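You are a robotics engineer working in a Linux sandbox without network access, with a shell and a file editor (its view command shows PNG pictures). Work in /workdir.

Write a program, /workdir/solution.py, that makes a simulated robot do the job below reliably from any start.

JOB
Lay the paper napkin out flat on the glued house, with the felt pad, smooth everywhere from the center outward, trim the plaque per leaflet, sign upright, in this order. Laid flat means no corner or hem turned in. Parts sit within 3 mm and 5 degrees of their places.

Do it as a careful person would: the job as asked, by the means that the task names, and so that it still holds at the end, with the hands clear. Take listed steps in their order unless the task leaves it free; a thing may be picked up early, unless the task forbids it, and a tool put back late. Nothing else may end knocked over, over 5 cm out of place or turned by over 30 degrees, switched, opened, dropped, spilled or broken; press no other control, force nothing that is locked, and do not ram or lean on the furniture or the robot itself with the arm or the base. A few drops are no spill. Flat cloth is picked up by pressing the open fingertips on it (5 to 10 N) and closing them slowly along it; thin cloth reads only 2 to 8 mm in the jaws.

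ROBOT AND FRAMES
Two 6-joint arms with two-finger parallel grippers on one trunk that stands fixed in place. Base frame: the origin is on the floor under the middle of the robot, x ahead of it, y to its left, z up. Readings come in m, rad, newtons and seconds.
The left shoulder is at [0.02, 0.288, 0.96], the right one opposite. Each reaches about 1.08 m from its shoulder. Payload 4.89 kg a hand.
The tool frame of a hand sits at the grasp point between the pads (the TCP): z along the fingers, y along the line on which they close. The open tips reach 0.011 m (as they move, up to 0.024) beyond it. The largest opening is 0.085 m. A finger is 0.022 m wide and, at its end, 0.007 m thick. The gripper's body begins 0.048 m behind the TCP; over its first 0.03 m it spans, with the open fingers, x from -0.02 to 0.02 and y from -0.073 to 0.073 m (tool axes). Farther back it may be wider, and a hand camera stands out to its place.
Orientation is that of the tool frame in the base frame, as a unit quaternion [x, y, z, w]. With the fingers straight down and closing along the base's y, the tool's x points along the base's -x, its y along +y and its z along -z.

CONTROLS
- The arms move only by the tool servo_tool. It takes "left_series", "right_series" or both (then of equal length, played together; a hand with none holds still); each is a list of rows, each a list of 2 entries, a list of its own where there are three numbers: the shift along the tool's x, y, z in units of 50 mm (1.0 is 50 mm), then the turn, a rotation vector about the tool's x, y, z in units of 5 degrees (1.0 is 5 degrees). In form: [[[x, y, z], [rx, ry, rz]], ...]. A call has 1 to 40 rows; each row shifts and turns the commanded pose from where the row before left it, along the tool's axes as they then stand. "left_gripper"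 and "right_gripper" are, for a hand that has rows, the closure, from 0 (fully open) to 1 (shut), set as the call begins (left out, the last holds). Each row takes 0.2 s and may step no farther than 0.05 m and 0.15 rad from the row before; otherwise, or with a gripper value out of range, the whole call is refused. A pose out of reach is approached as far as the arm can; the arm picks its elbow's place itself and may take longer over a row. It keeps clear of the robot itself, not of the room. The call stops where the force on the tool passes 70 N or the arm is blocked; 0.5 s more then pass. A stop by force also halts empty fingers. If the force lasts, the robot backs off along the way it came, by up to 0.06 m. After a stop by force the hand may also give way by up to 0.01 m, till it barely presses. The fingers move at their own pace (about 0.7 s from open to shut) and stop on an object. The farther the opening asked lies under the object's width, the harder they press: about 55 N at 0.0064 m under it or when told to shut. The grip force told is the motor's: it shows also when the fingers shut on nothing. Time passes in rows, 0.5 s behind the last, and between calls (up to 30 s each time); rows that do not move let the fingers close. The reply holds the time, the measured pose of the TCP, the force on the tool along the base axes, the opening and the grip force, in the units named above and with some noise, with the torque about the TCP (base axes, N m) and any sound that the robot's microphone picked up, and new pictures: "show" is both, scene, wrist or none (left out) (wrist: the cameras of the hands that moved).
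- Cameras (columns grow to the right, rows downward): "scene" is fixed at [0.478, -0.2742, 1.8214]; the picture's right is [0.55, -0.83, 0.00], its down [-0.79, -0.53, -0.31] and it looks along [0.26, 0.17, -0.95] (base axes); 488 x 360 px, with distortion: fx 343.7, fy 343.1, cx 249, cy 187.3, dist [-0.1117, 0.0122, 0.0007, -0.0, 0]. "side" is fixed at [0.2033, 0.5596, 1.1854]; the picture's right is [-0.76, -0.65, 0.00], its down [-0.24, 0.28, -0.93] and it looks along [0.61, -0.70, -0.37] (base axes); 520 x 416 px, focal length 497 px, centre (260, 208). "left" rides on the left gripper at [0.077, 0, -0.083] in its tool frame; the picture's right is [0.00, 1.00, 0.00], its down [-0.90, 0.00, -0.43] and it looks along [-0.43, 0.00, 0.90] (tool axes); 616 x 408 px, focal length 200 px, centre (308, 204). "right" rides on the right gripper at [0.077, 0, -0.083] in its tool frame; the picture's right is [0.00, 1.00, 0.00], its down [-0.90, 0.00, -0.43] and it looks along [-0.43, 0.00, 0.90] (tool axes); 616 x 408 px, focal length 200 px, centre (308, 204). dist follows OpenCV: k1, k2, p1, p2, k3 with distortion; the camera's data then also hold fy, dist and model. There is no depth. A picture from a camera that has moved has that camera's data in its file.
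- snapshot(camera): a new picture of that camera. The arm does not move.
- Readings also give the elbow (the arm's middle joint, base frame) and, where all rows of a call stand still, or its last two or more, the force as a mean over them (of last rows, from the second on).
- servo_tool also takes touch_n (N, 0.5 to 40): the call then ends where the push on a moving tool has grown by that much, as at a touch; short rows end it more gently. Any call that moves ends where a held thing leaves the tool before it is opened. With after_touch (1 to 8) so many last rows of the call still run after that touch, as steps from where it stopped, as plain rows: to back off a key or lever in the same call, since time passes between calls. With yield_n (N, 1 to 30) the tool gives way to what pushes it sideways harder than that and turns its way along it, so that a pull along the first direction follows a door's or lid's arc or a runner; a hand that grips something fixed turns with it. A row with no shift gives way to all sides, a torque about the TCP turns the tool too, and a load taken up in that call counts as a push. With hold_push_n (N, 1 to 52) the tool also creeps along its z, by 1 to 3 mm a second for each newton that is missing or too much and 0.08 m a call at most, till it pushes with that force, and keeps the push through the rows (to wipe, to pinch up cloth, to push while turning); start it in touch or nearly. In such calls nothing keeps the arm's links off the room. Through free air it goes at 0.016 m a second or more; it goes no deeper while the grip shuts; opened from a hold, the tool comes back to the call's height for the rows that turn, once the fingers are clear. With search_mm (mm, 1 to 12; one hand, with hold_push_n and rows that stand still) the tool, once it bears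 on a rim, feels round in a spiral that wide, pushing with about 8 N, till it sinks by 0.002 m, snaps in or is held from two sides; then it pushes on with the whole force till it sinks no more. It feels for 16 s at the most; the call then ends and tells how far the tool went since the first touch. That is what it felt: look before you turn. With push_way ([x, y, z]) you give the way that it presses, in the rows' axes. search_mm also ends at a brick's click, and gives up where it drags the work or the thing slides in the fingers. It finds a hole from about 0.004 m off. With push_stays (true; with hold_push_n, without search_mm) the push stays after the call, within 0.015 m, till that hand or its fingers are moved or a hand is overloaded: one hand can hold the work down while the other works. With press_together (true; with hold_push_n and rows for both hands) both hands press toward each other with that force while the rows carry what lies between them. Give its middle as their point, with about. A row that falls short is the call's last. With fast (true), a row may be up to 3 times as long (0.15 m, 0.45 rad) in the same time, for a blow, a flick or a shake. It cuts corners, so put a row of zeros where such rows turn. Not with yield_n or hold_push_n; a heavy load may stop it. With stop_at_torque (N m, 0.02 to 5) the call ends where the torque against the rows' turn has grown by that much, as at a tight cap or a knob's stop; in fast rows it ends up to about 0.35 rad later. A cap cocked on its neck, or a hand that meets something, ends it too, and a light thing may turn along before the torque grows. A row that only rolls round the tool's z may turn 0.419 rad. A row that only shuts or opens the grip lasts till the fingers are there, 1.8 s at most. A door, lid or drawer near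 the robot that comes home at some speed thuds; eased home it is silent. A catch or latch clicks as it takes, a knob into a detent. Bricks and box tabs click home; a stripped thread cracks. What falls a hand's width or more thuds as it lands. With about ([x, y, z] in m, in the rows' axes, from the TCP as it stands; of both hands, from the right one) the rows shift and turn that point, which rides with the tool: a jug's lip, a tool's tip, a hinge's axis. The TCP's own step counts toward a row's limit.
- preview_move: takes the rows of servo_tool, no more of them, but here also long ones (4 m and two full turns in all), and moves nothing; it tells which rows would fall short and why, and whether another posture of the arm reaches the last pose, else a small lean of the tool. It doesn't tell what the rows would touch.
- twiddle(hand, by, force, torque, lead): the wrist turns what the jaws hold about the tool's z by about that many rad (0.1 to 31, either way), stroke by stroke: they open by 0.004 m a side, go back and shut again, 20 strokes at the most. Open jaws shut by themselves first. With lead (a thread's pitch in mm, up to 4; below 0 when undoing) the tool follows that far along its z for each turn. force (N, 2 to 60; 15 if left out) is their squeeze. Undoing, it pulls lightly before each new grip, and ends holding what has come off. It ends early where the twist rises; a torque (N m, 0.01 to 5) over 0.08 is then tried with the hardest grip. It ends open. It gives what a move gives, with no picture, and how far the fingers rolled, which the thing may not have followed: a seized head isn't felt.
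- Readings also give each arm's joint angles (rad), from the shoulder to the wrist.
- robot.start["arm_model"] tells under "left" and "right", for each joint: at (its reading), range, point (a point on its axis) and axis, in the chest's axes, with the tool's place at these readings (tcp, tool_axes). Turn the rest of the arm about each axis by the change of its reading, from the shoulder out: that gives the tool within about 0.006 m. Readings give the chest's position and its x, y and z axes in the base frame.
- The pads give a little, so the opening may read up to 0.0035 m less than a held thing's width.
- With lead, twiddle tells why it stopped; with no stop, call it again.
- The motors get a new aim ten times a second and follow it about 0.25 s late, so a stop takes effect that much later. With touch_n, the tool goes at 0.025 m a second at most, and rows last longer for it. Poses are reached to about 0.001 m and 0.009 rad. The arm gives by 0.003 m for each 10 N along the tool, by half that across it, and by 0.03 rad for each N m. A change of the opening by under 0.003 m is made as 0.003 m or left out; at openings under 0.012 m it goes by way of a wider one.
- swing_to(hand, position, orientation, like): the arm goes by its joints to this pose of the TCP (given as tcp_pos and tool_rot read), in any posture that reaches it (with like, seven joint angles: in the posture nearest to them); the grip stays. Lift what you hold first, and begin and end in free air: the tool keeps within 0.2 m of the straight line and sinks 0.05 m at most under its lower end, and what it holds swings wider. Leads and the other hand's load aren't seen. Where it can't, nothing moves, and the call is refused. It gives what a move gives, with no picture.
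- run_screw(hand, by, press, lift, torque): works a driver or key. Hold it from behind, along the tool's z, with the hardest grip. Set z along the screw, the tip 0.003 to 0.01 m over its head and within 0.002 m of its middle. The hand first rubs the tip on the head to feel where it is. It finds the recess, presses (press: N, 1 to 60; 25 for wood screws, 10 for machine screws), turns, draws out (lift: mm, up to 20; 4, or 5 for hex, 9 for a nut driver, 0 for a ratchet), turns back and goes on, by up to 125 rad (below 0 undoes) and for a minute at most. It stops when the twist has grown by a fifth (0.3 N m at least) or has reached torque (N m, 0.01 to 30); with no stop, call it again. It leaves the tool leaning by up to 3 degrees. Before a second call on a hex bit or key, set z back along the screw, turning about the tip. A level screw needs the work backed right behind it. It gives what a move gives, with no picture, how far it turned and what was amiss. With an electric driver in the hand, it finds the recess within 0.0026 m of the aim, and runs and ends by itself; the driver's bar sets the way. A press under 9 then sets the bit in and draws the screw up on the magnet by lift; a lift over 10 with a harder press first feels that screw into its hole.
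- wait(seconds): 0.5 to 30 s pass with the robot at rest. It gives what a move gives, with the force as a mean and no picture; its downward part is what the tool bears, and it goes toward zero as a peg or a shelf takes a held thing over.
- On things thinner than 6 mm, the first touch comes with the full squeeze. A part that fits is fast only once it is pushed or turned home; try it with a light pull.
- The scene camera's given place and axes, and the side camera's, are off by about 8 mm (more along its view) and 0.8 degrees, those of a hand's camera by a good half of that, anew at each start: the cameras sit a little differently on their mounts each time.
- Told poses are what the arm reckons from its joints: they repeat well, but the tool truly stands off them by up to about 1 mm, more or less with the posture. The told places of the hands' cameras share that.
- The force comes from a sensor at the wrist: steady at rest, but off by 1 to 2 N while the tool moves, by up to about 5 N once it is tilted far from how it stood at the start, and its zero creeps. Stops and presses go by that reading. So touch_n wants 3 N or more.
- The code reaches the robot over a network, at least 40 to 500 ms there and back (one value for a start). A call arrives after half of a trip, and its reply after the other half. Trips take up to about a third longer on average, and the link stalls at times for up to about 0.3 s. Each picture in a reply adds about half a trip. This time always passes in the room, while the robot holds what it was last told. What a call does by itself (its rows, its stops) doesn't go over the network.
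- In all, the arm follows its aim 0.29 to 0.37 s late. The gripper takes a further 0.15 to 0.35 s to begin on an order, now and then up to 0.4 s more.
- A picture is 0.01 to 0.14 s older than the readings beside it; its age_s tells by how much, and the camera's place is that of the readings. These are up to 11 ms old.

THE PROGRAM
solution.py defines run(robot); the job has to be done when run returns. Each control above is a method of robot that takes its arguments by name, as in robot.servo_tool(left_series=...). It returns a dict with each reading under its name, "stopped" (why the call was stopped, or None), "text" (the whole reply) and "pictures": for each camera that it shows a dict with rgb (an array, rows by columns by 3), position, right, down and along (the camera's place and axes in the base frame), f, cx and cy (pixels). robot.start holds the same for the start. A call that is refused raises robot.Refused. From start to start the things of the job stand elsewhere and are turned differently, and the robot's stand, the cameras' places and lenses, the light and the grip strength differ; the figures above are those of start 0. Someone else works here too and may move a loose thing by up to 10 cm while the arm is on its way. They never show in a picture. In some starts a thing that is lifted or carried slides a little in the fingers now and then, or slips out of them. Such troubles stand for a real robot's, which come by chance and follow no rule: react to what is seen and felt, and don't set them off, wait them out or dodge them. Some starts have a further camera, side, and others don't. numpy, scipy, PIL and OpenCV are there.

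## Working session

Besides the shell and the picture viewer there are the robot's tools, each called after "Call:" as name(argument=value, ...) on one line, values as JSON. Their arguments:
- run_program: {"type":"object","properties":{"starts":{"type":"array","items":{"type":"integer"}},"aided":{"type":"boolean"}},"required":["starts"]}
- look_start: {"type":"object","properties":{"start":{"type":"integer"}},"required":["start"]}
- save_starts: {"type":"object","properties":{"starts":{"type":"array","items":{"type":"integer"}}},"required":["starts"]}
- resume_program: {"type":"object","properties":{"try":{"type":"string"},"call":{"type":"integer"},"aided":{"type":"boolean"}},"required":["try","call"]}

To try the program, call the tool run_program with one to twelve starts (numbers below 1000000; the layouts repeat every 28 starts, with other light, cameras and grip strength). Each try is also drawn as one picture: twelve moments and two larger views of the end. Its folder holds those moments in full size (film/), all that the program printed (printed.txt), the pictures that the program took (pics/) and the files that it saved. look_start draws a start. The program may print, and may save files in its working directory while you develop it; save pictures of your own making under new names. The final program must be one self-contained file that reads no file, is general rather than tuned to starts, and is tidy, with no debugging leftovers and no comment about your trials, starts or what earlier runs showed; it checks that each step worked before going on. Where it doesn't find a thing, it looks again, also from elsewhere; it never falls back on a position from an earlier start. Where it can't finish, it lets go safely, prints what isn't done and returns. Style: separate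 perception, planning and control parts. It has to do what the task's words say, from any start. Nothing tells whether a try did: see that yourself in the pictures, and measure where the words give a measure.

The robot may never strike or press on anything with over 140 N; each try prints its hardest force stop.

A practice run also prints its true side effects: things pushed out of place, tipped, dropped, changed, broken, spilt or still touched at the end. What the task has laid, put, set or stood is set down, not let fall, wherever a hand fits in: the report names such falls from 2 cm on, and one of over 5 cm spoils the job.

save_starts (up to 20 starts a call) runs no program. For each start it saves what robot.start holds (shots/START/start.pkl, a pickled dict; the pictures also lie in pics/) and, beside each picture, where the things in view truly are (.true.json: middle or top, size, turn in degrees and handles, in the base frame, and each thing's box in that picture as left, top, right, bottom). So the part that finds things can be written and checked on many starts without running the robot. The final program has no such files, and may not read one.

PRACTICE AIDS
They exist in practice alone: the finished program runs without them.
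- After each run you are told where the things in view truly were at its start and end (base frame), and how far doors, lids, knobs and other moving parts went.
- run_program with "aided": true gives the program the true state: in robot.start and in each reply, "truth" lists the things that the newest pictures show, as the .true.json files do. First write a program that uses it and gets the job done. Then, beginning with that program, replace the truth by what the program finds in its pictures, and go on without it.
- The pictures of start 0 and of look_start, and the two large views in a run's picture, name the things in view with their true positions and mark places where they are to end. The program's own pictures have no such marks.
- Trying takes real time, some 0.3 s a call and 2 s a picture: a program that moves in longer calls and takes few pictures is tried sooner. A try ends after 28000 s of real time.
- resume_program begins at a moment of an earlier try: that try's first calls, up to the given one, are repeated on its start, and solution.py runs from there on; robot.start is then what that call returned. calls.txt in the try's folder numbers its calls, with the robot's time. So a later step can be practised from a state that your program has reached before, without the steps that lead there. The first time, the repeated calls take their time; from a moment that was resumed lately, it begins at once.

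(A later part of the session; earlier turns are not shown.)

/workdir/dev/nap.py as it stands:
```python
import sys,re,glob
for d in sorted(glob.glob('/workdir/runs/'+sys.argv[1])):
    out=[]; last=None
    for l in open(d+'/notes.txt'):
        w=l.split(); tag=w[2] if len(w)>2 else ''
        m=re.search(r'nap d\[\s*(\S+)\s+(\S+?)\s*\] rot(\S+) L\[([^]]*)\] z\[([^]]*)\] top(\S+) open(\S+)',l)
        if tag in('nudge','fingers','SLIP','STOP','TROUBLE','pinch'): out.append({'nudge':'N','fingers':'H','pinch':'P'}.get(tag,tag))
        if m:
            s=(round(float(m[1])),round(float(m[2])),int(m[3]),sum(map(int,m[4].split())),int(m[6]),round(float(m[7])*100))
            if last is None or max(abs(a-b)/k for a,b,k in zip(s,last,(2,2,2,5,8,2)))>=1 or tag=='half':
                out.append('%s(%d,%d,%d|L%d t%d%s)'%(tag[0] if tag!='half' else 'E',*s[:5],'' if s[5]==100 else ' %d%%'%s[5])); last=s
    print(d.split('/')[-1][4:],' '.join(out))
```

Call:
run_program(starts=[142,147,149,150,161,175,178,145,146,141], aided=true)

```text
start 142: the program ran to its end; ended at 272 s after 130 calls; force stops 0; side effects: none; picture: runs/084_start142/film.png
truly, at the start (base frame, m): paper napkin middle [0.732, 0.222, 0.741], its own corners [[0.664, 0.276, 0.74], [0.664, 0.168, 0.74], [0.772, 0.168, 0.74], [0.773, 0.276, 0.741]], 100% lying open; glued house top [0.861, 0.005, 0.778], turned 2.0 degrees; felt pad middle [0.896, 0.276, 0.759], turned 34.0 degrees; plaque middle [0.861, 0.017, 0.759], turned 2.0 degrees; roof slat middle [0.678, -0.089, 0.756], turned -69.0 degrees; roof slat middle [0.813, -0.239, 0.756], turned -81.0 degrees; chimney middle [0.802, -0.346, 0.755], turned 107.0 degrees; flat tree middle [0.714, -0.217, 0.753],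 turned 177.0 degrees; flat tree middle [0.994, -0.257, 0.753], turned -16.0 degrees; star middle [0.859, -0.422, 0.75], turned -19.0 degrees; snowflake disc middle [0.621, 0.188, 0.75], turned -41.0 degrees; noel sign middle [0.691, -0.433, 0.75], turned 131.0 degrees; gold tree middle [0.677, 0.407, 0.772], turned 180.0 degrees
truly, at the end (base frame, m): paper napkin middle [0.837, -0.003, 0.78], its own corners [[0.782, -0.07, 0.778], [0.89, -0.071, 0.778], [0.889, 0.037, 0.78], [0.786, 0.039, 0.781]], 100% lying open; glued house top [0.843, 0.005, 0.778], turned 1.0 degrees; felt pad middle [0.896, 0.276, 0.759], turned 34.0 degrees; plaque middle [0.842, 0.017, 0.759], turned 1.0 degrees; roof slat middle [0.678, -0.089, 0.756], turned -69.0 degrees; roof slat middle [0.813, -0.239, 0.756], turned -81.0 degrees; chimney middle [0.802, -0.346, 0.755], turned 107.0 degrees; flat tree middle [0.714, -0.217, 0.753], turned 177.0 degrees; flat tree middle [0.994, -0.257, 0.753], turned -16.0 degrees; star middle [0.859, -0.422, 0.75], turned -19.0 degrees; snowflake disc middle [0.621, 0.188, 0.75], turned -41.0 degrees; noel sign middle [0.691, -0.433, 0.75], turned 131.0 degrees; tiny house middle [0.677, 0.475, 0.773], turned -84.0 degrees; gold tree middle [0.677, 0.407, 0.772], turned 180.0 degrees; favor base middle [0.675, 0.58, 0.753], turned -90.0 degrees

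start 147: the program ran to its end; ended at 240 s after 103 calls; force stops 0; side effects: none; picture: runs/084_start147/film.png
truly, at the start (base frame, m): paper napkin middle [0.782, 0.122, 0.741], its own corners [[0.714, 0.176, 0.74], [0.714, 0.068, 0.74], [0.822, 0.068, 0.74], [0.822, 0.176, 0.741]], 100% lying open; glued house top [0.832, -0.12, 0.778], turned 2.0 degrees; felt pad middle [0.816, 0.245, 0.759], turned -115.0 degrees; plaque middle [0.832, -0.108, 0.759], turned 2.0 degrees; roof slat middle [0.691, -0.447, 0.756], turned 78.0 degrees; roof slat middle [0.766, -0.588, 0.756], turned -19.0 degrees; chimney middle [0.768, -0.504, 0.755], turned -123.0 degrees; flat tree middle [0.924, -0.349, 0.753], turned -61.0 degrees; flat tree middle [0.796, -0.422, 0.753], turned 94.0 degrees; star middle [0.829, -0.33, 0.75], turned -174.0 degrees; snowflake disc middle [0.723, 0.224, 0.75], turned 92.0 degrees; noel sign middle [0.74, -0.327, 0.75], turned -93.0 degrees; gold tree middle [0.727, 0.307, 0.772], turned -180.0 degrees; tiny house middle [0.727, 0.375, 0.773], turned -84.0 degrees
truly, at the end (base frame, m): paper napkin middle [0.79, -0.106, 0.781], its own corners [[0.735, -0.172, 0.778], [0.843, -0.173, 0.778], [0.84, -0.065, 0.779], [0.74, -0.064, 0.783]], 100% lying open; glued house top [0.796, -0.101, 0.778], turned 0.0 degrees; felt pad middle [0.816, 0.245, 0.759], turned -115.0 degrees; plaque middle [0.796, -0.089, 0.759], turned 0.0 degrees; roof slat middle [0.691, -0.447, 0.756], turned 78.0 degrees; roof slat middle [0.766, -0.588, 0.756], turned -19.0 degrees; chimney middle [0.768, -0.504, 0.755], turned -123.0 degrees; flat tree middle [0.924, -0.349, 0.753], turned -61.0 degrees; flat tree middle [0.796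, -0.422, 0.753], turned 94.0 degrees; star middle [0.829, -0.33, 0.75], turned -174.0 degrees; snowflake disc middle [0.723, 0.224, 0.75], turned 92.0 degrees; noel sign middle [0.74, -0.327, 0.75], turned -93.0 degrees; favor base middle [0.725, 0.48, 0.753], turned -90.0 degrees; tiny house middle [0.727, 0.375, 0.773], turned -84.0 degrees

start 149: the program ran to its end; ended at 380 s after 170 calls; force stops 0; side effects: none; picture: runs/084_start149/film.png
truly, at the start (base frame, m): paper napkin middle [0.732, 0.222, 0.741], its own corners [[0.664, 0.276, 0.74], [0.664, 0.168, 0.74], [0.772, 0.168, 0.74], [0.773, 0.276, 0.741]], 100% lying open; glued house top [0.854, 0.011, 0.778], turned 176.0 degrees; felt pad middle [0.762, 0.322, 0.759], turned 109.0 degrees; plaque middle [0.853, -0.001, 0.759], turned 176.0 degrees; roof slat middle [0.668, -0.212, 0.756], turned -166.0 degrees; roof slat middle [0.69, -0.305, 0.756], turned 141.0 degrees; chimney middle [0.884, -0.436, 0.755], turned 113.0 degrees; flat tree middle [0.789, -0.226, 0.753], turned -167.0 degrees; flat tree middle [0.957, -0.32, 0.753], turned -169.0 degrees; star middle [0.931, -0.231, 0.75], turned -90.0 degrees; snowflake disc middle [0.672, 0.329, 0.75], turned -127.0 degrees; noel sign middle [0.665, 0.027, 0.75], turned -73.0 degrees; gold tree middle [0.677, 0.407, 0.772], turned 180.0 degrees
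truly, at the end (base frame, m): paper napkin middle [0.846, 0.021, 0.781], its own corners [[0.908, 0.08, 0.778], [0.801, 0.093, 0.778], [0.79, -0.013, 0.778], [0.887, -0.023, 0.791]], 100% lying open; glued house top [0.842, 0.012, 0.778], turned 175.0 degrees; felt pad middle [0.762, 0.322, 0.759], turned 109.0 degrees; plaque middle [0.841, 0.0, 0.759], turned 175.0 degrees; roof slat middle [0.668, -0.212, 0.756], turned -166.0 degrees; roof slat middle [0.69, -0.305, 0.756], turned 141.0 degrees; chimney middle [0.884, -0.436, 0.755], turned 113.0 degrees; flat tree middle [0.789, -0.226, 0.753], turned -167.0 degrees; flat tree middle [0.957, -0.32, 0.753], turned -169.0 degrees; star middle [0.931, -0.231, 0.75], turned -90.0 degrees; snowflake disc middle [0.672, 0.329, 0.75], turned -127.0 degrees; noel sign middle [0.665, 0.027, 0.75], turned -73.0 degrees; tiny house middle [0.677, 0.475, 0.773], turned -84.0 degrees; gold tree middle [0.677, 0.407, 0.772], turned 180.0 degrees; favor base middle [0.675, 0.58, 0.753], turned -90.0 degrees

start 150: the program ran to its end; ended at 304 s after 135 calls; force stops 0; side effects: none; picture: runs/084_start150/film.png
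truly, at the start (base frame, m): paper napkin middle [0.732, 0.222, 0.741], its own corners [[0.664, 0.276, 0.74], [0.664, 0.168, 0.74], [0.772, 0.168, 0.74], [0.772, 0.276, 0.741]], 100% lying open; glued house top [0.841, -0.007, 0.778], turned 86.0 degrees; felt pad middle [0.863, 0.244, 0.759], turned -116.0 degrees; plaque middle [0.829, -0.006, 0.759], turned 86.0 degrees; roof slat middle [0.767, -0.258, 0.756], turned 70.0 degrees; roof slat middle [0.684, -0.462, 0.756], turned -169.0 degrees; chimney middle [0.74, -0.381, 0.755], turned -91.0 degrees; flat tree middle [0.876, -0.279, 0.753], turned -75.0 degrees; flat tree middle [0.859, -0.436, 0.753], turned -122.0 degrees; star middle [0.656, -0.361, 0.75], turned 80.0 degrees; snowflake disc middle [0.636, 0.296, 0.75], turned 93.0 degrees; noel sign middle [0.687, -0.254, 0.75], turned -94.0 degrees; gold tree middle [0.677, 0.407, 0.772], turned -180.0 degrees
truly, at the end (base frame, m): paper napkin middle [0.83, -0.003, 0.781], its own corners [[0.894, -0.061, 0.778], [0.899, 0.046, 0.778], [0.792, 0.05, 0.778], [0.786, -0.05, 0.781]], 100% lying open; glued house top [0.822, -0.001, 0.778], turned 85.0 degrees; felt pad middle [0.863, 0.244, 0.759], turned -116.0 degrees; plaque middle [0.81, 0.0, 0.759], turned 85.0 degrees; roof slat middle [0.767, -0.258, 0.756], turned 70.0 degrees; roof slat middle [0.684, -0.462, 0.756], turned -169.0 degrees; chimney middle [0.74, -0.381, 0.755], turned -91.0 degrees; flat tree middle [0.876, -0.279, 0.753], turned -75.0 degrees; flat tree middle [0.859, -0.436, 0.753], turned -122.0 degrees; star middle [0.656, -0.361, 0.75], turned 80.0 degrees; snowflake disc middle [0.636, 0.296, 0.75], turned 93.0 degrees; noel sign middle [0.687, -0.254, 0.75],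 turned -94.0 degrees; tiny house middle [0.677, 0.475, 0.773], turned -84.0 degrees; gold tree middle [0.677, 0.407, 0.772], turned -180.0 degrees; favor base middle [0.675, 0.58, 0.753], turned -90.0 degrees

start 161: the program ran to its end; ended at 334 s after 169 calls; force stops 0; side effects: none; picture: runs/084_start161/film.png
truly, at the start (base frame, m): paper napkin middle [0.732, 0.222, 0.741], its own corners [[0.664, 0.276, 0.74], [0.664, 0.168, 0.74], [0.772, 0.168, 0.74], [0.773, 0.276, 0.741]], 100% lying open; glued house top [0.811, 0.01, 0.778], turned 85.0 degrees; felt pad middle [0.741, 0.332, 0.759], turned 95.0 degrees; plaque middle [0.799, 0.011, 0.759], turned 85.0 degrees; roof slat middle [0.652, -0.225, 0.756], turned -89.0 degrees; roof slat middle [0.613, -0.235, 0.756], turned 88.0 degrees; chimney middle [0.73, -0.385, 0.755], turned 113.0 degrees; flat tree middle [0.771, -0.214, 0.753], turned -3.0 degrees; flat tree middle [0.923, -0.337, 0.753], turned 146.0 degrees; star middle [0.866, -0.242, 0.75], turned 176.0 degrees; snowflake disc middle [0.673, 0.322, 0.75], turned 97.0 degrees; noel sign middle [0.703, -0.217, 0.75], turned -85.0 degrees; gold tree middle [0.677, 0.407, 0.772], turned 180.0 degrees
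truly, at the end (base frame, m): paper napkin middle [0.818, 0.01, 0.782], its own corners [[0.877, -0.051, 0.778], [0.888, 0.057, 0.778], [0.781, 0.061, 0.779], [0.776, -0.029, 0.789]], 97% lying open; glued house top [0.811, 0.01, 0.778], turned 85.0 degrees; felt pad middle [0.741, 0.332, 0.759], turned 95.0 degrees; plaque middle [0.799, 0.011, 0.759], turned 85.0 degrees; roof slat middle [0.652, -0.225, 0.756], turned -89.0 degrees; roof slat middle [0.613, -0.235, 0.756], turned 88.0 degrees; chimney middle [0.73, -0.385, 0.755], turned 113.0 degrees; flat tree middle [0.771, -0.214, 0.753], turned -3.0 degrees; flat tree middle [0.923, -0.337, 0.753], turned 146.0 degrees; star middle [0.866, -0.242, 0.75], turned 176.0 degrees; snowflake disc middle [0.673, 0.322, 0.75], turned 97.0 degrees; noel sign middle [0.703, -0.217, 0.75], turned -85.0 degrees; tiny house middle [0.677, 0.475, 0.773], turned -84.0 degrees; gold tree middle [0.677, 0.407, 0.772], turned 180.0 degrees; favor base middle [0.675, 0.58, 0.753], turned -90.0 degrees

start 175: the program ran to its end; ended at 378 s after 186 calls; force stops 0; side effects: none; picture: runs/084_start175/film.png
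truly, at the start (base frame, m): paper napkin middle [0.782, 0.122, 0.741], its own corners [[0.714, 0.176, 0.74], [0.714, 0.068, 0.74], [0.822, 0.068, 0.74], [0.822, 0.176, 0.741]], 100% lying open; glued house top [0.832, -0.12, 0.778], turned 2.0 degrees; felt pad middle [0.816, 0.245, 0.759], turned -115.0 degrees; plaque middle [0.832, -0.108, 0.759], turned 2.0 degrees; roof slat middle [0.691, -0.447, 0.756], turned 78.0 degrees; roof slat middle [0.766, -0.588, 0.756], turned -19.0 degrees; chimney middle [0.768, -0.504, 0.755], turned -123.0 degrees; flat tree middle [0.924, -0.349, 0.753], turned -61.0 degrees; flat tree middle [0.796, -0.422, 0.753], turned 94.0 degrees; star middle [0.829, -0.33, 0.75], turned -174.0 degrees; snowflake disc middle [0.723, 0.224, 0.75], turned 92.0 degrees; noel sign middle [0.74, -0.327, 0.75], turned -93.0 degrees; gold tree middle [0.727, 0.307, 0.772], turned -180.0 degrees
truly, at the end (base frame, m): paper napkin middle [0.78, -0.098, 0.785], its own corners [[0.723, -0.164, 0.784], [0.793, -0.093, 0.779], [0.834, -0.067, 0.779], [0.742, -0.059, 0.788]], 79% lying open; glued house top [0.795, -0.102, 0.778], turned 0.0 degrees; felt pad middle [0.815, 0.246, 0.759], turned -116.0 degrees; plaque middle [0.795, -0.09, 0.759], turned 0.0 degrees; roof slat middle [0.691, -0.447, 0.756], turned 78.0 degrees; roof slat middle [0.766, -0.588, 0.756], turned -19.0 degrees; chimney middle [0.768, -0.504, 0.755], turned -123.0 degrees; flat tree middle [0.924, -0.349, 0.753], turned -61.0 degrees; flat tree middle [0.796, -0.422, 0.753], turned 94.0 degrees; star middle [0.829, -0.33, 0.75], turned -174.0 degrees; snowflake disc middle [0.723, 0.224, 0.75], turned 92.0 degrees; noel sign middle [0.74, -0.327, 0.75], turned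 -93.0 degrees; favor base middle [0.725, 0.48, 0.753], turned -90.0 degrees; tiny house middle [0.727, 0.375, 0.773], turned -84.0 degrees

start 178: the program ran to its end; ended at 375 s after 167 calls; force stops 0; side effects: none; picture: runs/084_start178/film.png
truly, at the start (base frame, m): paper napkin middle [0.732, 0.222, 0.741], its own corners [[0.664, 0.276, 0.74], [0.664, 0.168, 0.74], [0.772, 0.168, 0.74], [0.772, 0.276, 0.741]], 100% lying open; glued house top [0.841, -0.007, 0.778], turned 86.0 degrees; felt pad middle [0.863, 0.244, 0.759], turned -116.0 degrees; plaque middle [0.829, -0.006, 0.759], turned 86.0 degrees; roof slat middle [0.767, -0.258, 0.756], turned 70.0 degrees; roof slat middle [0.684, -0.462, 0.756], turned -169.0 degrees; chimney middle [0.74, -0.381, 0.755], turned -91.0 degrees; flat tree middle [0.876, -0.279, 0.753], turned -75.0 degrees; flat tree middle [0.859, -0.436, 0.753], turned -122.0 degrees; star middle [0.656, -0.361, 0.75], turned 80.0 degrees; snowflake disc middle [0.636, 0.296, 0.75], turned 93.0 degrees; noel sign middle [0.687, -0.254, 0.75], turned -94.0 degrees; gold tree middle [0.677, 0.407, 0.772], turned -180.0 degrees
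truly, at the end (base frame, m): paper napkin middle [0.83, -0.001, 0.782], its own corners [[0.893, -0.058, 0.778], [0.897, 0.05, 0.778], [0.789, 0.047, 0.778], [0.788, -0.042, 0.779]], 94% lying open; glued house top [0.822, -0.002, 0.778], turned 86.0 degrees; felt pad middle [0.863, 0.244, 0.759], turned -116.0 degrees; plaque middle [0.81, -0.002, 0.759], turned 86.0 degrees; roof slat middle [0.767, -0.258, 0.756], turned 70.0 degrees; roof slat middle [0.684, -0.462, 0.756], turned -169.0 degrees; chimney middle [0.74, -0.381, 0.755], turned -91.0 degrees; flat tree middle [0.876, -0.279, 0.753], turned -75.0 degrees; flat tree middle [0.859, -0.436, 0.753], turned -122.0 degrees; star middle [0.656, -0.361, 0.75], turned 80.0 degrees; snowflake disc middle [0.636, 0.296, 0.75], turned 93.0 degrees; noel sign middle [0.687, -0.254, 0.75], turned -94.0 degrees; tiny house middle [0.677, 0.475, 0.773], turned -84.0 degrees; gold tree middle [0.677, 0.407, 0.772], turned -180.0 degrees; favor base middle [0.675, 0.58, 0.753], turned -90.0 degrees

start 145: the program ran to its end; ended at 332 s after 174 calls; force stops 0; side effects: none; picture: runs/084_start145/film.png
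truly, at the start (base frame, m): paper napkin middle [0.732, 0.222, 0.741], its own corners [[0.664, 0.276, 0.74], [0.664, 0.168, 0.74], [0.772, 0.168, 0.74], [0.773, 0.276, 0.741]], 100% lying open; glued house top [0.753, 0.012, 0.778], turned -92.0 degrees; felt pad middle [0.85, 0.346, 0.759], turned 143.0 degrees; plaque middle [0.765, 0.012, 0.759], turned -92.0 degrees; roof slat middle [0.633, -0.208, 0.756], turned -87.0 degrees; roof slat middle [0.778, -0.456, 0.756], turned -169.0 degrees; chimney middle [0.709, -0.346, 0.755], turned -44.0 degrees; flat tree middle [0.773, -0.193, 0.753], turned -178.0 degrees; flat tree middle [0.883, -0.365, 0.753], turned 95.0 degrees; star middle [0.885, -0.197, 0.75], turned -171.0 degrees; snowflake disc middle [0.726, 0.334, 0.75], turned 167.0 degrees; noel sign middle [0.692, -0.2, 0.75], turned -87.0 degrees; gold tree middle [0.677, 0.407, 0.772], turned 180.0 degrees
truly, at the end (base frame, m): paper napkin middle [0.75, 0.012, 0.782], its own corners [[0.681, 0.062, 0.778], [0.688, -0.046, 0.778], [0.795, -0.032, 0.779], [0.788, 0.057, 0.783]], 95% lying open; glued house top [0.753, 0.012, 0.778], turned -92.0 degrees; felt pad middle [0.85, 0.346, 0.759], turned 143.0 degrees; plaque middle [0.765, 0.012, 0.759], turned -92.0 degrees; roof slat middle [0.633, -0.208, 0.756], turned -87.0 degrees; roof slat middle [0.778, -0.456, 0.756], turned -169.0 degrees; chimney middle [0.709, -0.346, 0.755], turned -44.0 degrees; flat tree middle [0.773, -0.193, 0.753], turned -178.0 degrees; flat tree middle [0.883, -0.365, 0.753], turned 95.0 degrees; star middle [0.885, -0.197, 0.75], turned -171.0 degrees; snowflake disc middle [0.726, 0.334, 0.75], turned 167.0 degrees; noel sign middle [0.692, -0.2, 0.75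], turned -87.0 degrees; tiny house middle [0.677, 0.475, 0.773], turned -84.0 degrees; gold tree middle [0.677, 0.407, 0.772], turned 180.0 degrees; favor base middle [0.675, 0.58, 0.753], turned -90.0 degrees

start 146: the program ran to its end; ended at 213 s after 106 calls; force stops 0; side effects: none; picture: runs/084_start146/film.png
truly, at the start (base frame, m): paper napkin middle [0.732, 0.222, 0.741], its own corners [[0.664, 0.276, 0.74], [0.664, 0.168, 0.74], [0.772, 0.168, 0.74], [0.773, 0.276, 0.741]], 100% lying open; glued house top [0.78, 0.021, 0.778], turned -91.0 degrees; felt pad middle [0.873, 0.216, 0.759], turned 81.0 degrees; plaque middle [0.792, 0.02, 0.759], turned -91.0 degrees; roof slat middle [0.711, -0.258, 0.756], turned -85.0 degrees; roof slat middle [0.683, -0.412, 0.756], turned -92.0 degrees; chimney middle [0.835, -0.45, 0.755], turned -145.0 degrees; flat tree middle [0.815, -0.188, 0.753], turned 85.0 degrees; flat tree middle [0.627, -0.365, 0.753], turned 178.0 degrees; star middle [0.993, -0.17, 0.75], turned 5.0 degrees; snowflake disc middle [0.816, 0.322, 0.75], turned 162.0 degrees; noel sign middle [0.932, -0.369, 0.75], turned -169.0 degrees; gold tree middle [0.677, 0.407, 0.772], turned 180.0 degrees; tiny house middle [0.677, 0.475, 0.773], turned -84.0 degrees
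truly, at the end (base frame, m): paper napkin middle [0.773, 0.021, 0.78], its own corners [[0.709, 0.08, 0.778], [0.703, -0.028, 0.778], [0.81, -0.033, 0.778], [0.817, 0.069, 0.781]], 100% lying open; glued house top [0.78, 0.021, 0.778], turned -91.0 degrees; felt pad middle [0.873, 0.216, 0.759], turned 81.0 degrees; plaque middle [0.792, 0.02, 0.759], turned -91.0 degrees; roof slat middle [0.711, -0.258, 0.756], turned -85.0 degrees; roof slat middle [0.683, -0.412, 0.756], turned -92.0 degrees; chimney middle [0.835, -0.45, 0.755], turned -145.0 degrees; flat tree middle [0.815, -0.188, 0.753], turned 85.0 degrees; flat tree middle [0.627, -0.365, 0.753], turned 178.0 degrees; star middle [0.993, -0.17, 0.75], turned 5.0 degrees; snowflake disc middle [0.816, 0.322, 0.75], turned 162.0 degrees; noel sign middle [0.932, -0.369, 0.75], turned -169.0 degrees; tiny house middle [0.677, 0.475, 0.773], turned -84.0 degrees; gold tree middle [0.677, 0.407, 0.772], turned 180.0 degrees; favor base middle [0.675, 0.58, 0.753], turned -90.0 degrees

start 141: the program ran to its end; ended at 270 s after 148 calls; force stops 0; side effects: none; picture: runs/084_start141/film.png
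truly, at the start (base frame, m): paper napkin middle [0.732, 0.222, 0.741], its own corners [[0.664, 0.276, 0.74], [0.664, 0.168, 0.74], [0.772, 0.168, 0.74], [0.773, 0.276, 0.741]], 100% lying open; glued house top [0.793, -0.001, 0.778], turned -95.0 degrees; felt pad middle [0.857, 0.266, 0.759], turned -132.0 degrees; plaque middle [0.805, -0.002, 0.759], turned -95.0 degrees; roof slat middle [0.87, -0.259, 0.756], turned 80.0 degrees; roof slat middle [0.719, -0.481, 0.756], turned 167.0 degrees; chimney middle [0.642, -0.357, 0.755], turned -8.0 degrees; flat tree middle [0.774, -0.243, 0.753], turned -72.0 degrees; flat tree middle [0.731, -0.349, 0.753], turned 28.0 degrees; star middle [0.673, -0.212, 0.75], turned -96.0 degrees; snowflake disc middle [0.72, 0.314, 0.75], turned -100.0 degrees; noel sign middle [0.952, -0.396, 0.75], turned 171.0 degrees; gold tree middle [0.677, 0.407, 0.772], turned 180.0 degrees
truly, at the end (base frame, m): paper napkin middle [0.789, 0.001, 0.781], its own corners [[0.721, 0.053, 0.778], [0.728, -0.054, 0.777], [0.832, -0.047, 0.779], [0.828, 0.048, 0.781]], 97% lying open; glued house top [0.793, -0.001, 0.778], turned -95.0 degrees; felt pad middle [0.857, 0.266, 0.759], turned -132.0 degrees; plaque middle [0.805, -0.002, 0.759], turned -95.0 degrees; roof slat middle [0.87, -0.259, 0.756], turned 80.0 degrees; roof slat middle [0.719, -0.481, 0.756], turned 167.0 degrees; chimney middle [0.642, -0.357, 0.755], turned -8.0 degrees; flat tree middle [0.774, -0.243, 0.753], turned -72.0 degrees; flat tree middle [0.731, -0.349, 0.753], turned 28.0 degrees; star middle [0.673, -0.212, 0.75], turned -96.0 degrees; snowflake disc middle [0.72, 0.314, 0.75], turned -100.0 degrees; noel sign middle [0.952, -0.396, 0.75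], turned 171.0 degrees; tiny house middle [0.677, 0.475, 0.773], turned -84.0 degrees; gold tree middle [0.677, 0.407, 0.772], turned 180.0 degrees; favor base middle [0.675, 0.58, 0.753], turned -90.0 degrees
```

```bash
cd /workdir; for d in runs/084_*; do echo "== ${d##*start} $(grep -oE 'TWIST.*' $d/notes.txt)"; grep -E "HELD|PRINT|TROUBLE|SLIP" $d/notes.txt | sed -E 's/ -?0.0 \| -?0.0 -?0.0//; s/  +/ /g; s/ z\[.*top/ top/; s/ open1.0//' | uniq -f2 | cut -c1-100;  done; python3 dev/nap.py '084_*'
```

```text
== 141 TWIST -2
 100 p20 HELD 0.66 (12.0 0.9 8.8) nap d[9.6 1.5] rot10 L[ 0 0 -14 0] top20
 118 p21 HELD 0.53 (0.6 1.4 1.7) nap d[-1.6 2.9] rot3 L[ 0 0 -12 1] top19
 118 p22 HELD 0.53 (0.6 1.0 1.7) nap d[-1.6 2.9] rot3 L[ 0 0 -12 1] top19
 128 p23 PRINT 0.73 flaw 0.55 (-7.7 0.1 -3.0)
 172 p24 HELD 0.69 (12.7 3.3 7.3) nap d[9.1 3.7] rot9 L[ 0 0 -20 -5] top24 open0.95
 190 p25 HELD 0.57 (0.3 -0.7 0.5) nap d[-1.8 0.3] rot3 L[ 0 -1 -18 -4] top24 open0.93
 190 p26 HELD 0.57 (-0.0 -0.7 0.5) nap d[-1.8 0.3] rot3 L[ 0 -1 -18 -4] top24 open0.93
 201 p27 PRINT 0.69 flaw 0.66 (-9.0 -5.8 -7.5)
 237 p28 HELD 0.72 (13.8 2.2 8.8) nap d[11.3 2.3] rot11 L[ 0 0 -17 -3] top23 open0.94
 254 p29 HELD 0.60 (0.7 -0.7 1.5) nap d[-2.6 1.8] rot4 L[ 0 -3 -17 -2] top23 open0.93
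 265 p31 PRINT 0.63 flaw 0.66 (-3.1 1.0 7.3)
== 142 TWIST 4
 168 p23 HELD 0.71 (6.0 1.0 1.7) nap d[4.1 1.8] rot4 L[ 0 -2 -15 -1] top22 open0.98
 186 p24 HELD 0.72 (-1.0 -0.0 0.2) nap d[-1.9 1.7] rot3 L[ 0 -1 -14 -1] top22
 186 p25 HELD 0.72 (-1.0 0.0 0.0) nap d[-1.9 1.7] rot3 L[ 0 -1 -14 -1] top22
 200 p26 PRINT 0.68 flaw 0.64 (-9.1 -3.4 -7.2)
 237 p27 HELD 0.75 (6.6 1.7 2.5) nap d[4.5 2.7] rot5 L[ -1 0 -15 -3] top23 open0.99
 254 p28 HELD 0.73 (-0.0 -0.0 0.5) nap d[-1.4 0.9] rot4 L[ 0 0 -14 -1] top23 open0.97
 254 p29 HELD 0.73 (-0.0 -0.0 0.7) nap d[-1.4 0.9] rot4 L[ 0 0 -14 -1] top23 open0.97
 267 p30 PRINT 0.67 flaw 0.61 (-5.0 -5.4 -3.7)
== 145 TWIST 10
 114 p20 HELD 0.56 (1.1 2.0 -4.2) nap d[0.4 2. ] rot-0 L[ 0 0 -13 1] top20
 131 p21 HELD 0.55 (-0.7 -2.0 0.5) nap d[-2.1 -1.6] rot4 L[ 0 0 -13 0] top20
 131 p22 HELD 0.56 (-0.7 -2.0 0.5) nap d[-2.1 -1.6] rot4 L[ 0 0 -13 0] top20
 143 p23 PRINT 0.69 flaw 0.53 (-7.0 -2.7 0.0)
 184 p24 HELD 0.57 (-2.1 2.2 -5.0) nap d[-3.3 2.8] rot-1 L[ 0 -1 -21 0] top24 open0.94
 203 p25 HELD 0.56 (1.0 -0.0 -0.2) nap d[-1.1 0.5] rot3 L[ 0 0 -22 -1] top24 open0.93
 203 p26 HELD 0.56 (1.0 -0.0 -0.2) nap d[-1.1 0.5] rot3 L[ 0 0 -22 0] top24 open0.93
 220 p27 PRINT 0.75 flaw 0.49 (-7.6 -4.9 -6.5)
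 257 p28 HELD 0.71 (-0.9 2.7 -1.7) nap d[-1.9 3.4] rot-0 L[ 0 -3 -24 -3] top29 open0.91
 269 p30 PRINT 0.71 flaw 0.48 (-22.4 5.0 -19.7)
 298 p31 HELD 0.56 (15.9 -2.8 11.5) nap d[13.2 -2.4] rot16 L[ 0 0 -21 0] top21 open0.95
 315 p32 HELD 0.48 (3.3 -0.2 2.5) nap d[-0.4 1.6] rot6 L[ 0 0 -22 0] top21 open0.95
 315 p33 HELD 0.48 (3.3 -0.2 2.5) nap d[-0.5 1.4] rot7 L[ 0 0 -21 -1] top22 open0.94
 327 p34 PRINT 0.61 flaw 0.61 (-0.4 3.6 5.7)
== 146 TWIST 4
 118 p20 HELD 0.60 (6.5 3.0 2.7) nap d[3.3 2.2] rot5 L[ 0 0 -13 0] top20 open0.99
 134 p21 HELD 0.74 (-3.0 -3.0 -0.5) nap d[-4.2 -1.6] rot1 L[ 0 1 -13 1] top20 open0.97
 151 p22 HELD 0.58 (2.0 2.7 0.0) nap d[-0.5 2.2] rot2 L[ 0 -1 -13 0] top20
 163 p23 PRINT 0.70 flaw 0.54 (-6.4 -0.7 -5.5)
 195 p24 HELD 0.62 (3.0 1.0 -0.5) nap d[-0.2 1.2] rot1 L[ 0 -1 -16 -2] top23 open0.99
 208 p26 PRINT 0.68 flaw 0.58 (-0.2 -3.3 -3.7)
== 147 TWIST 4
 204 p24 HELD 0.62 (6.0 1.0 2.0) nap d[4.3 2.2] rot4 L[ -1 -1 -13 -1] top21 open0.99
 220 p25 HELD 0.64 (-0.0 0.0 -0.3) nap d[-1.3 0.7] rot2 L[ 0 -1 -13 0] top21
 220 p26 HELD 0.63 (-0.0 0.0 -0.5) nap d[-1.3 0.7] rot2 L[ 0 -1 -13 0] top21
 234 p27 PRINT 0.64 flaw 0.50 (-4.1 -2.5 -3.5)
== 149 TWIST -2
 196 p23 HELD 0.63 (16.1 2.7 12.5) nap d[15.1 3. ] rot13 L[ -1 0 -15 0] top20
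 214 p24 HELD 0.46 (-1.0 1.0 -1.2) nap d[-1.9 2. ] rot0 L[ 0 0 -15 0] top20
 214 p25 HELD 0.46 (-1.0 1.0 -1.2) nap d[-1.9 2. ] rot0 L[ 0 0 -15 0] top19
 228 p26 PRINT 0.65 flaw 0.54 (-12.8 -1.7 -10.0)
 271 p27 HELD 0.86 (13.6 3.2 11.5) nap d[12.8 3.9] rot12 L[ 0 -2 -18 -3] top26 open0.95
 288 p28 HELD 0.78 (0.6 1.4 1.5) nap d[0.2 1.2] rot1 L[ -1 -3 -18 -3] top26 open0.93
 288 p29 HELD 0.79 (0.6 1.4 1.5) nap d[0.2 1.2] rot1 L[ -1 -3 -18 -3] top26 open0.93
 302 p30 PRINT 0.66 flaw 0.51 (-8.0 -3.2 -6.0)
 342 p31 HELD 0.84 (10.9 3.4 7.8) nap d[10.4 3.9] rot8 L[ 0 -2 -21 -5] top27 open0.93
 360 p32 HELD 0.79 (-1.3 0.6 2.0) nap d[-0.3 -0.1] rot0 L[ 0 -4 -21 -4] top27 open0.93
 360 p33 HELD 0.79 (-1.0 0.3 1.0) nap d[-0.3 -0.1] rot0 L[ 0 -4 -21 -4] top27 open0.92
 374 p34 PRINT 0.68 flaw 0.51 (-5.3 -5.7 -2.0)
== 150 TWIST -2
 182 p23 HELD 0.66 (11.8 1.9 8.0) nap d[10. 2.] rot11 L[ -1 0 -13 -2] top21
 199 p24 HELD 0.54 (-0.7 -0.3 0.5) nap d[-1.6 1.1] rot4 L[ 0 0 -13 0] top21
 199 p25 HELD 0.54 (-0.7 -0.3 0.7) nap d[-1.6 1.1] rot4 L[ 0 0 -13 0] top21
 220 p26 PRINT 0.66 flaw 0.62 (-5.3 -4.7 -1.7)
 262 p27 HELD 0.76 (6.1 2.7 5.5) nap d[4.2 4.4] rot7 L[ 0 -2 -16 -5] top27 open0.93
 282 p28 HELD 0.67 (1.0 -0.0 0.2) nap d[-0.6 2.2] rot3 L[ -1 -3 -17 -4] top27 open0.93
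 282 p29 HELD 0.67 (1.0 -0.0 0.0) nap d[-0.6 2.2] rot3 L[ -1 -3 -17 -4] top27 open0.93
 298 p30 PRINT 0.73 flaw 0.53 (-1.7 -6.7 0.7)
== 161 TWIST 4
 178 p28 HELD 0.00 (0.0 0.0 0.0) nap d[8.4 1.7] rot7 L[ -1 0 -14 0] top20 open0.98
 178 p29 HELD 0.00 (0.0 0.0 0.0) nap d[8.3 2. ] rot7 L[ 0 0 -14 1] top20 open0.98
 188 p30 PRINT 0.80 flaw 0.44 (-5.1 -4.3 -8.2)
 231 p31 HELD 0.63 (11.4 -1.6 9.8) nap d[9.3 0.9] rot11 L[ 1 1 -15 0] top19 open0.98
 247 p32 HELD 0.52 (1.0 -0.3 -1.5) nap d[-0.6 3.2] rot2 L[ 0 1 -16 1] top19 open0.98
 247 p33 HELD 0.52 (1.0 -0.7 -1.5) nap d[-0.6 3.2] rot2 L[ 0 1 -16 1] top19 open0.98
 261 p34 PRINT 0.64 flaw 0.55 (-9.7 -1.5 -7.5)
 298 p35 HELD 0.63 (8.8 4.1 3.8) nap d[6.3 4.3] rot7 L[ 0 -1 -19 -5] top22 open0.94
 314 p36 HELD 0.58 (-1.0 -1.3 -1.0) nap d[-2. 0.1] rot4 L[ 0 0 -19 -6] top22 open0.93
 314 p37 HELD 0.57 (-1.0 -1.7 -1.0) nap d[-2. 0.1] rot4 L[ 0 0 -19 -6] top22 open0.93
 329 p38 PRINT 0.58 flaw 0.58 (1.0 -6.4 -1.5)
== 175 TWIST 10
 199 p25 HELD 0.56 (0.4 1.6 -3.5) nap d[-1.6 2.2] rot-1 L[ 0 -1 -14 0] top20
 215 p26 HELD 0.58 (-0.0 -1.0 -0.5) nap d[-1.8 -0.3] rot2 L[ 0 -1 -13 0] top20
 215 p27 HELD 0.57 (-0.0 -1.0 -0.7) nap d[-1.8 -0.3] rot2 L[ 0 -1 -13 0] top20
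 228 p28 PRINT 0.67 flaw 0.49 (-8.8 -4.1 -7.5)
 264 p29 HELD 0.51 (7.2 3.4 2.7) nap d[3.4 4.1] rot5 L[ 0 0 -16 1] top19 open0.97
 281 p30 HELD 0.48 (-0.7 -1.7 0.0) nap d[-3.2 0.7] rot4 L[ 0 1 -15 1] top19 open0.99
 281 p31 HELD 0.48 (-0.7 -2.0 -0.2) nap d[-3.2 0.7] rot4 L[ 0 1 -15 1] top19 open0.99
 293 p32 PRINT 0.61 flaw 0.48 (-11.3 -1.8 -5.0)
 328 p33 HELD 0.69 (8.4 -1.6 2.5) nap d[-22. 13.5] rot30 L[-12 -58 -19 -1] top21 open0.78
 345 p34 HELD 0.71 (1.9 1.1 3.2) nap d[-28.1 16.7] rot30 L[-11 -59 -19 -1] top21 open0.8
 361 p35 HELD 0.70 (1.7 -0.3 1.0) nap d[-27.8 16.5] rot28 L[-10 -60 -18 0] top20 open0.79
 373 p36 PRINT 0.63 flaw 0.54 (-6.9 1.7 -6.5)
== 178 TWIST -2
 187 p23 HELD 0.73 (13.7 3.2 8.7) nap d[10.3 3. ] rot10 L[ 1 0 -14 -2] top23
 204 p24 HELD 0.60 (0.7 -0.7 -0.5) nap d[-2. 0.6] rot2 L[ 0 0 -14 0] top21
 204 p25 HELD 0.59 (0.7 -1.0 -0.5) nap d[-2. 0.6] rot2 L[ 0 0 -14 0] top21
 221 p26 PRINT 0.67 flaw 0.61 (-7.0 -5.6 -4.2)
 261 p27 HELD 0.76 (10.6 3.7 9.5) nap d[6.4 4.5] rot11 L[ 0 1 -18 -4] top25 open0.96
 281 p28 HELD 0.62 (-0.0 -0.7 -1.5) nap d[-3.1 1.5] rot2 L[ -1 0 -17 -4] top24 open0.95
 281 p29 HELD 0.62 (-0.0 -0.3 -1.5) nap d[-3.1 1.5] rot2 L[ -1 0 -17 -4] top24 open0.95
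 298 p30 PRINT 0.70 flaw 0.50 (-10.5 -4.6 -6.2)
 334 p31 HELD 0.66 (7.0 5.7 4.0) nap d[3.5 6. ] rot6 L[ 0 -1 -26 -9] top29 open0.91
 351 p32 HELD 0.61 (1.3 0.7 2.2) nap d[-1.5 0.6] rot4 L[ 0 -2 -25 -5] top29 open0.89
 351 p33 HELD 0.60 (1.3 0.7 2.2) nap d[-1.5 0.6] rot4 L[ 0 -2 -25 -5] top29 open0.89
 369 p34 PRINT 0.53 flaw 0.56 (3.0 -7.3 1.0)
start141 P H(10,2,10|L-14 t20) H(-2,3,3|L-11 t19) f(-7,0,-2|L-2 t8) P H(9,4,9|L-25 t24 95%) H(-2,0,3|L-23 t24 93%) f(-8,-4,-7|L-5 t12) P H(11,2,11|L-20 t23 94%) H(-3,2,4|L-22 t23 93%) f(-4,2,8|L-19 t17 97%)
start142 f(-90,206,-91|L1 t-35) H P H(4,2,4|L-18 t22 98%) H(-2,2,3|L-16 t22) f(-9,-1,-6|L-4 t11) P H(4,3,5|L-19 t23 99%) H(-1,1,4|L-15 t23 97%) f(-5,-3,-2|L-4 t11)
start145 P H(0,2,0|L-12 t20) H(-2,-2,4|L-13 t20) f(-7,-2,1|L-8 t14) P H(-3,3,-1|L-22 t24 94%) H(-1,0,3|L-23 t24 93%) f(-7,-4,-5|L-8 t14) P H(-2,3,0|L-30 t29 91%) f(-21,5,-19|L-16 t18 98%) P H(13,-2,16|L-21 t21 95%) H(0,2,6|L-22 t21 95%)
start146 P H(3,2,5|L-13 t20 99%) H(-4,-2,1|L-11 t20 97%) H(0,2,2|L-14 t20) f(-6,0,-4|L-4 t9) P H(0,1,1|L-19 t23 99%) f(0,-2,-3|L-6 t12)
start147 f(1,222,-90|L0 t-35) f(2,211,-90|L0 t-35) H P H(4,2,4|L-16 t21 99%) H(-1,1,2|L-14 t21) f(-6,0,-1|L-8 t14)
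start149 f(112,-213,95|L1 t-35) H P H(15,3,13|L-16 t20) H(-2,2,0|L-15 t20) f(-12,-1,-9|L-5 t12) P H(13,4,12|L-23 t26 95%) H(0,1,1|L-25 t26 93%) f(-5,-3,-4|L-14 t13) P H(10,4,8|L-28 t27 93%) H(0,0,0|L-29 t27 93%) f(-2,-5,-1|L-13 t13)
start150 f(216,81,-175|L0 t-35) H P H(10,2,11|L-16 t21) H(-2,1,4|L-13 t21) f(-6,-1,0|L-4 t13) P H(4,4,7|L-23 t27 93%) H(-1,2,3|L-25 t27 93%) f(-2,-3,2|L-9 t15)
start161 H P H(8,2,7|L-15 t20 98%) f(-4,-2,-7|L-6 t9) P H(9,1,11|L-13 t19 98%) H(-1,3,2|L-14 t19 98%) f(-10,3,-6|L-10 t14) P H(6,4,7|L-25 t22 94%) H(-2,0,4|L-25 t22 93%) f(1,-2,0|L-21 t17 97%)
start175 f(2,222,-90|L0 t-35) f(3,214,-90|L0 t-35) f(3,212,-90|L0 t-35) H P H(-2,2,-1|L-15 t20) H(-2,0,2|L-14 t20) f(-8,-3,-6|L-1 t7) P H(3,4,5|L-15 t19 97%) H(-3,1,4|L-13 t19 99%) f(-12,-1,-4|L-8 t14) P H(-22,14,30|L-90 t21 78%) H(-28,17,30|L-90 t21 80%) H(-28,16,28|L-88 t20 79%) f(-33,22,21|L-83 t18 79%)
start178 f(218,77,-176|L0 t-35) H P H(10,3,10|L-15 t23) H(-2,1,2|L-14 t21) f(-7,-2,-4|L-3 t12) P H(6,4,11|L-21 t25 96%) H(-3,2,2|L-22 t24 95%) f(-11,-1,-6|L-9 t15) P H(4,6,6|L-36 t29 91%) H(-2,1,4|L-32 t29 89%) f(2,-2,3|L-21 t21 94%)
```

```bash
cd /workdir; ls; wc -l src/*; cat dev/final.sh; cat dev/mk.sh; cat dev/x_4.py; cat dev/x_3.py
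```

```text
dev
exp
notes.txt
pics
runs
shots
solution.py
src
src_old_0255
src_old_0310
src_old_0700
src_old_0900
src_old_1000
src_old_1050
start0
tools
v
   146 src/a_head.py
   190 src/b_kit.py
   572 src/c_see.py
    54 src/d_kin.py
   564 src/e_plan.py
   146 src/f_arm.py
   389 src/g_work.py
   244 src/h_paper.py
    94 src/i_trim.py
    17 src/j_run.py
  2416 total
#!/bin/bash
# final.sh : the self-contained build without the notes
cd /workdir && cat src/[a-y]_*.py | grep -vE '^\s*note\(' > solution.py && python3 -c "import solution" && ! grep -nE 'note\(|truth|peek|brief\(' solution.py && echo final built: $(wc -l < solution.py) lines
#!/bin/bash
# mk.sh [MAIN] : development build
cd /workdir && cat src/[a-y]_*.py $1 dev/debug.py > solution.py && python3 -c "import solution" && echo built

def run(robot):
    global TWIST
    H=Hands(robot); H.survey(); rng=np.random.default_rng(int(robot.start['pictures']['left']['rgb'].astype(int).sum()))
    TWIST=4+rng.choice([-6,0,6]); note('TWIST',TWIST)
    try:
        P=Paperer(H); P.lay(); note('DONE')
    except Trouble as e: note('TROUBLE',e); print(e)
    H.withdraw()
RNG=[None]; DROPS=[0]
_hover=Hands.hover
def hover(H,arm,place_of):
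    rng=RNG[0]; g=arm.grasp; sh=g.thing.shape
    if sh is not PAD and DROPS[0]<4 and rng.random()<(.55 if sh in (SLAT,CHIMNEY) else .25):
        DROPS[0]+=1; way=H.planner.route(arm.side,arm.pose,raised(place_of(),HOVER),arm.opening,g)
        arm.move(way[0],.1); mid=arm.kinematics.between(way[0],way[1],rng.uniform(.05,.95))
        arm.move(mid,.12)
        if sh in (SLAT,CHIMNEY):
            opts=[raised(mid@pose_of(rotation=turned([np.radians(s*(30 if sh is SLAT else 40)),0,0])),.008) for s in (-1,1)]
            opts=[o for o in opts if arm.kinematics.reaches(o)]
            if opts: arm.move(max(opts,key=lambda o:arm.kinematics.joints(o)[:,2].min()),.1)
        arm.grasp=None; arm.set_opening(g.width+.02); arm.grasp=g; note('DROPPED',sh.name); raise Slipped('test drop')
    return _hover(H,arm,place_of)
Hands.hover=hover
def run(robot):
    H=Hands(robot); H.survey(); RNG[0]=np.random.default_rng(int(robot.start['pictures']['left']['rgb'].astype(int).sum()))
    try:
        Paperer(H).draw_in(); T=Trimmer(H)
        for place in PLACES: T.fill(place)
        note('DONE',*[truth_place(p.shape,p.pose) for p in PLACES])
    except Trouble as e: note('TROUBLE',e); print(e)
    H.withdraw()
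```

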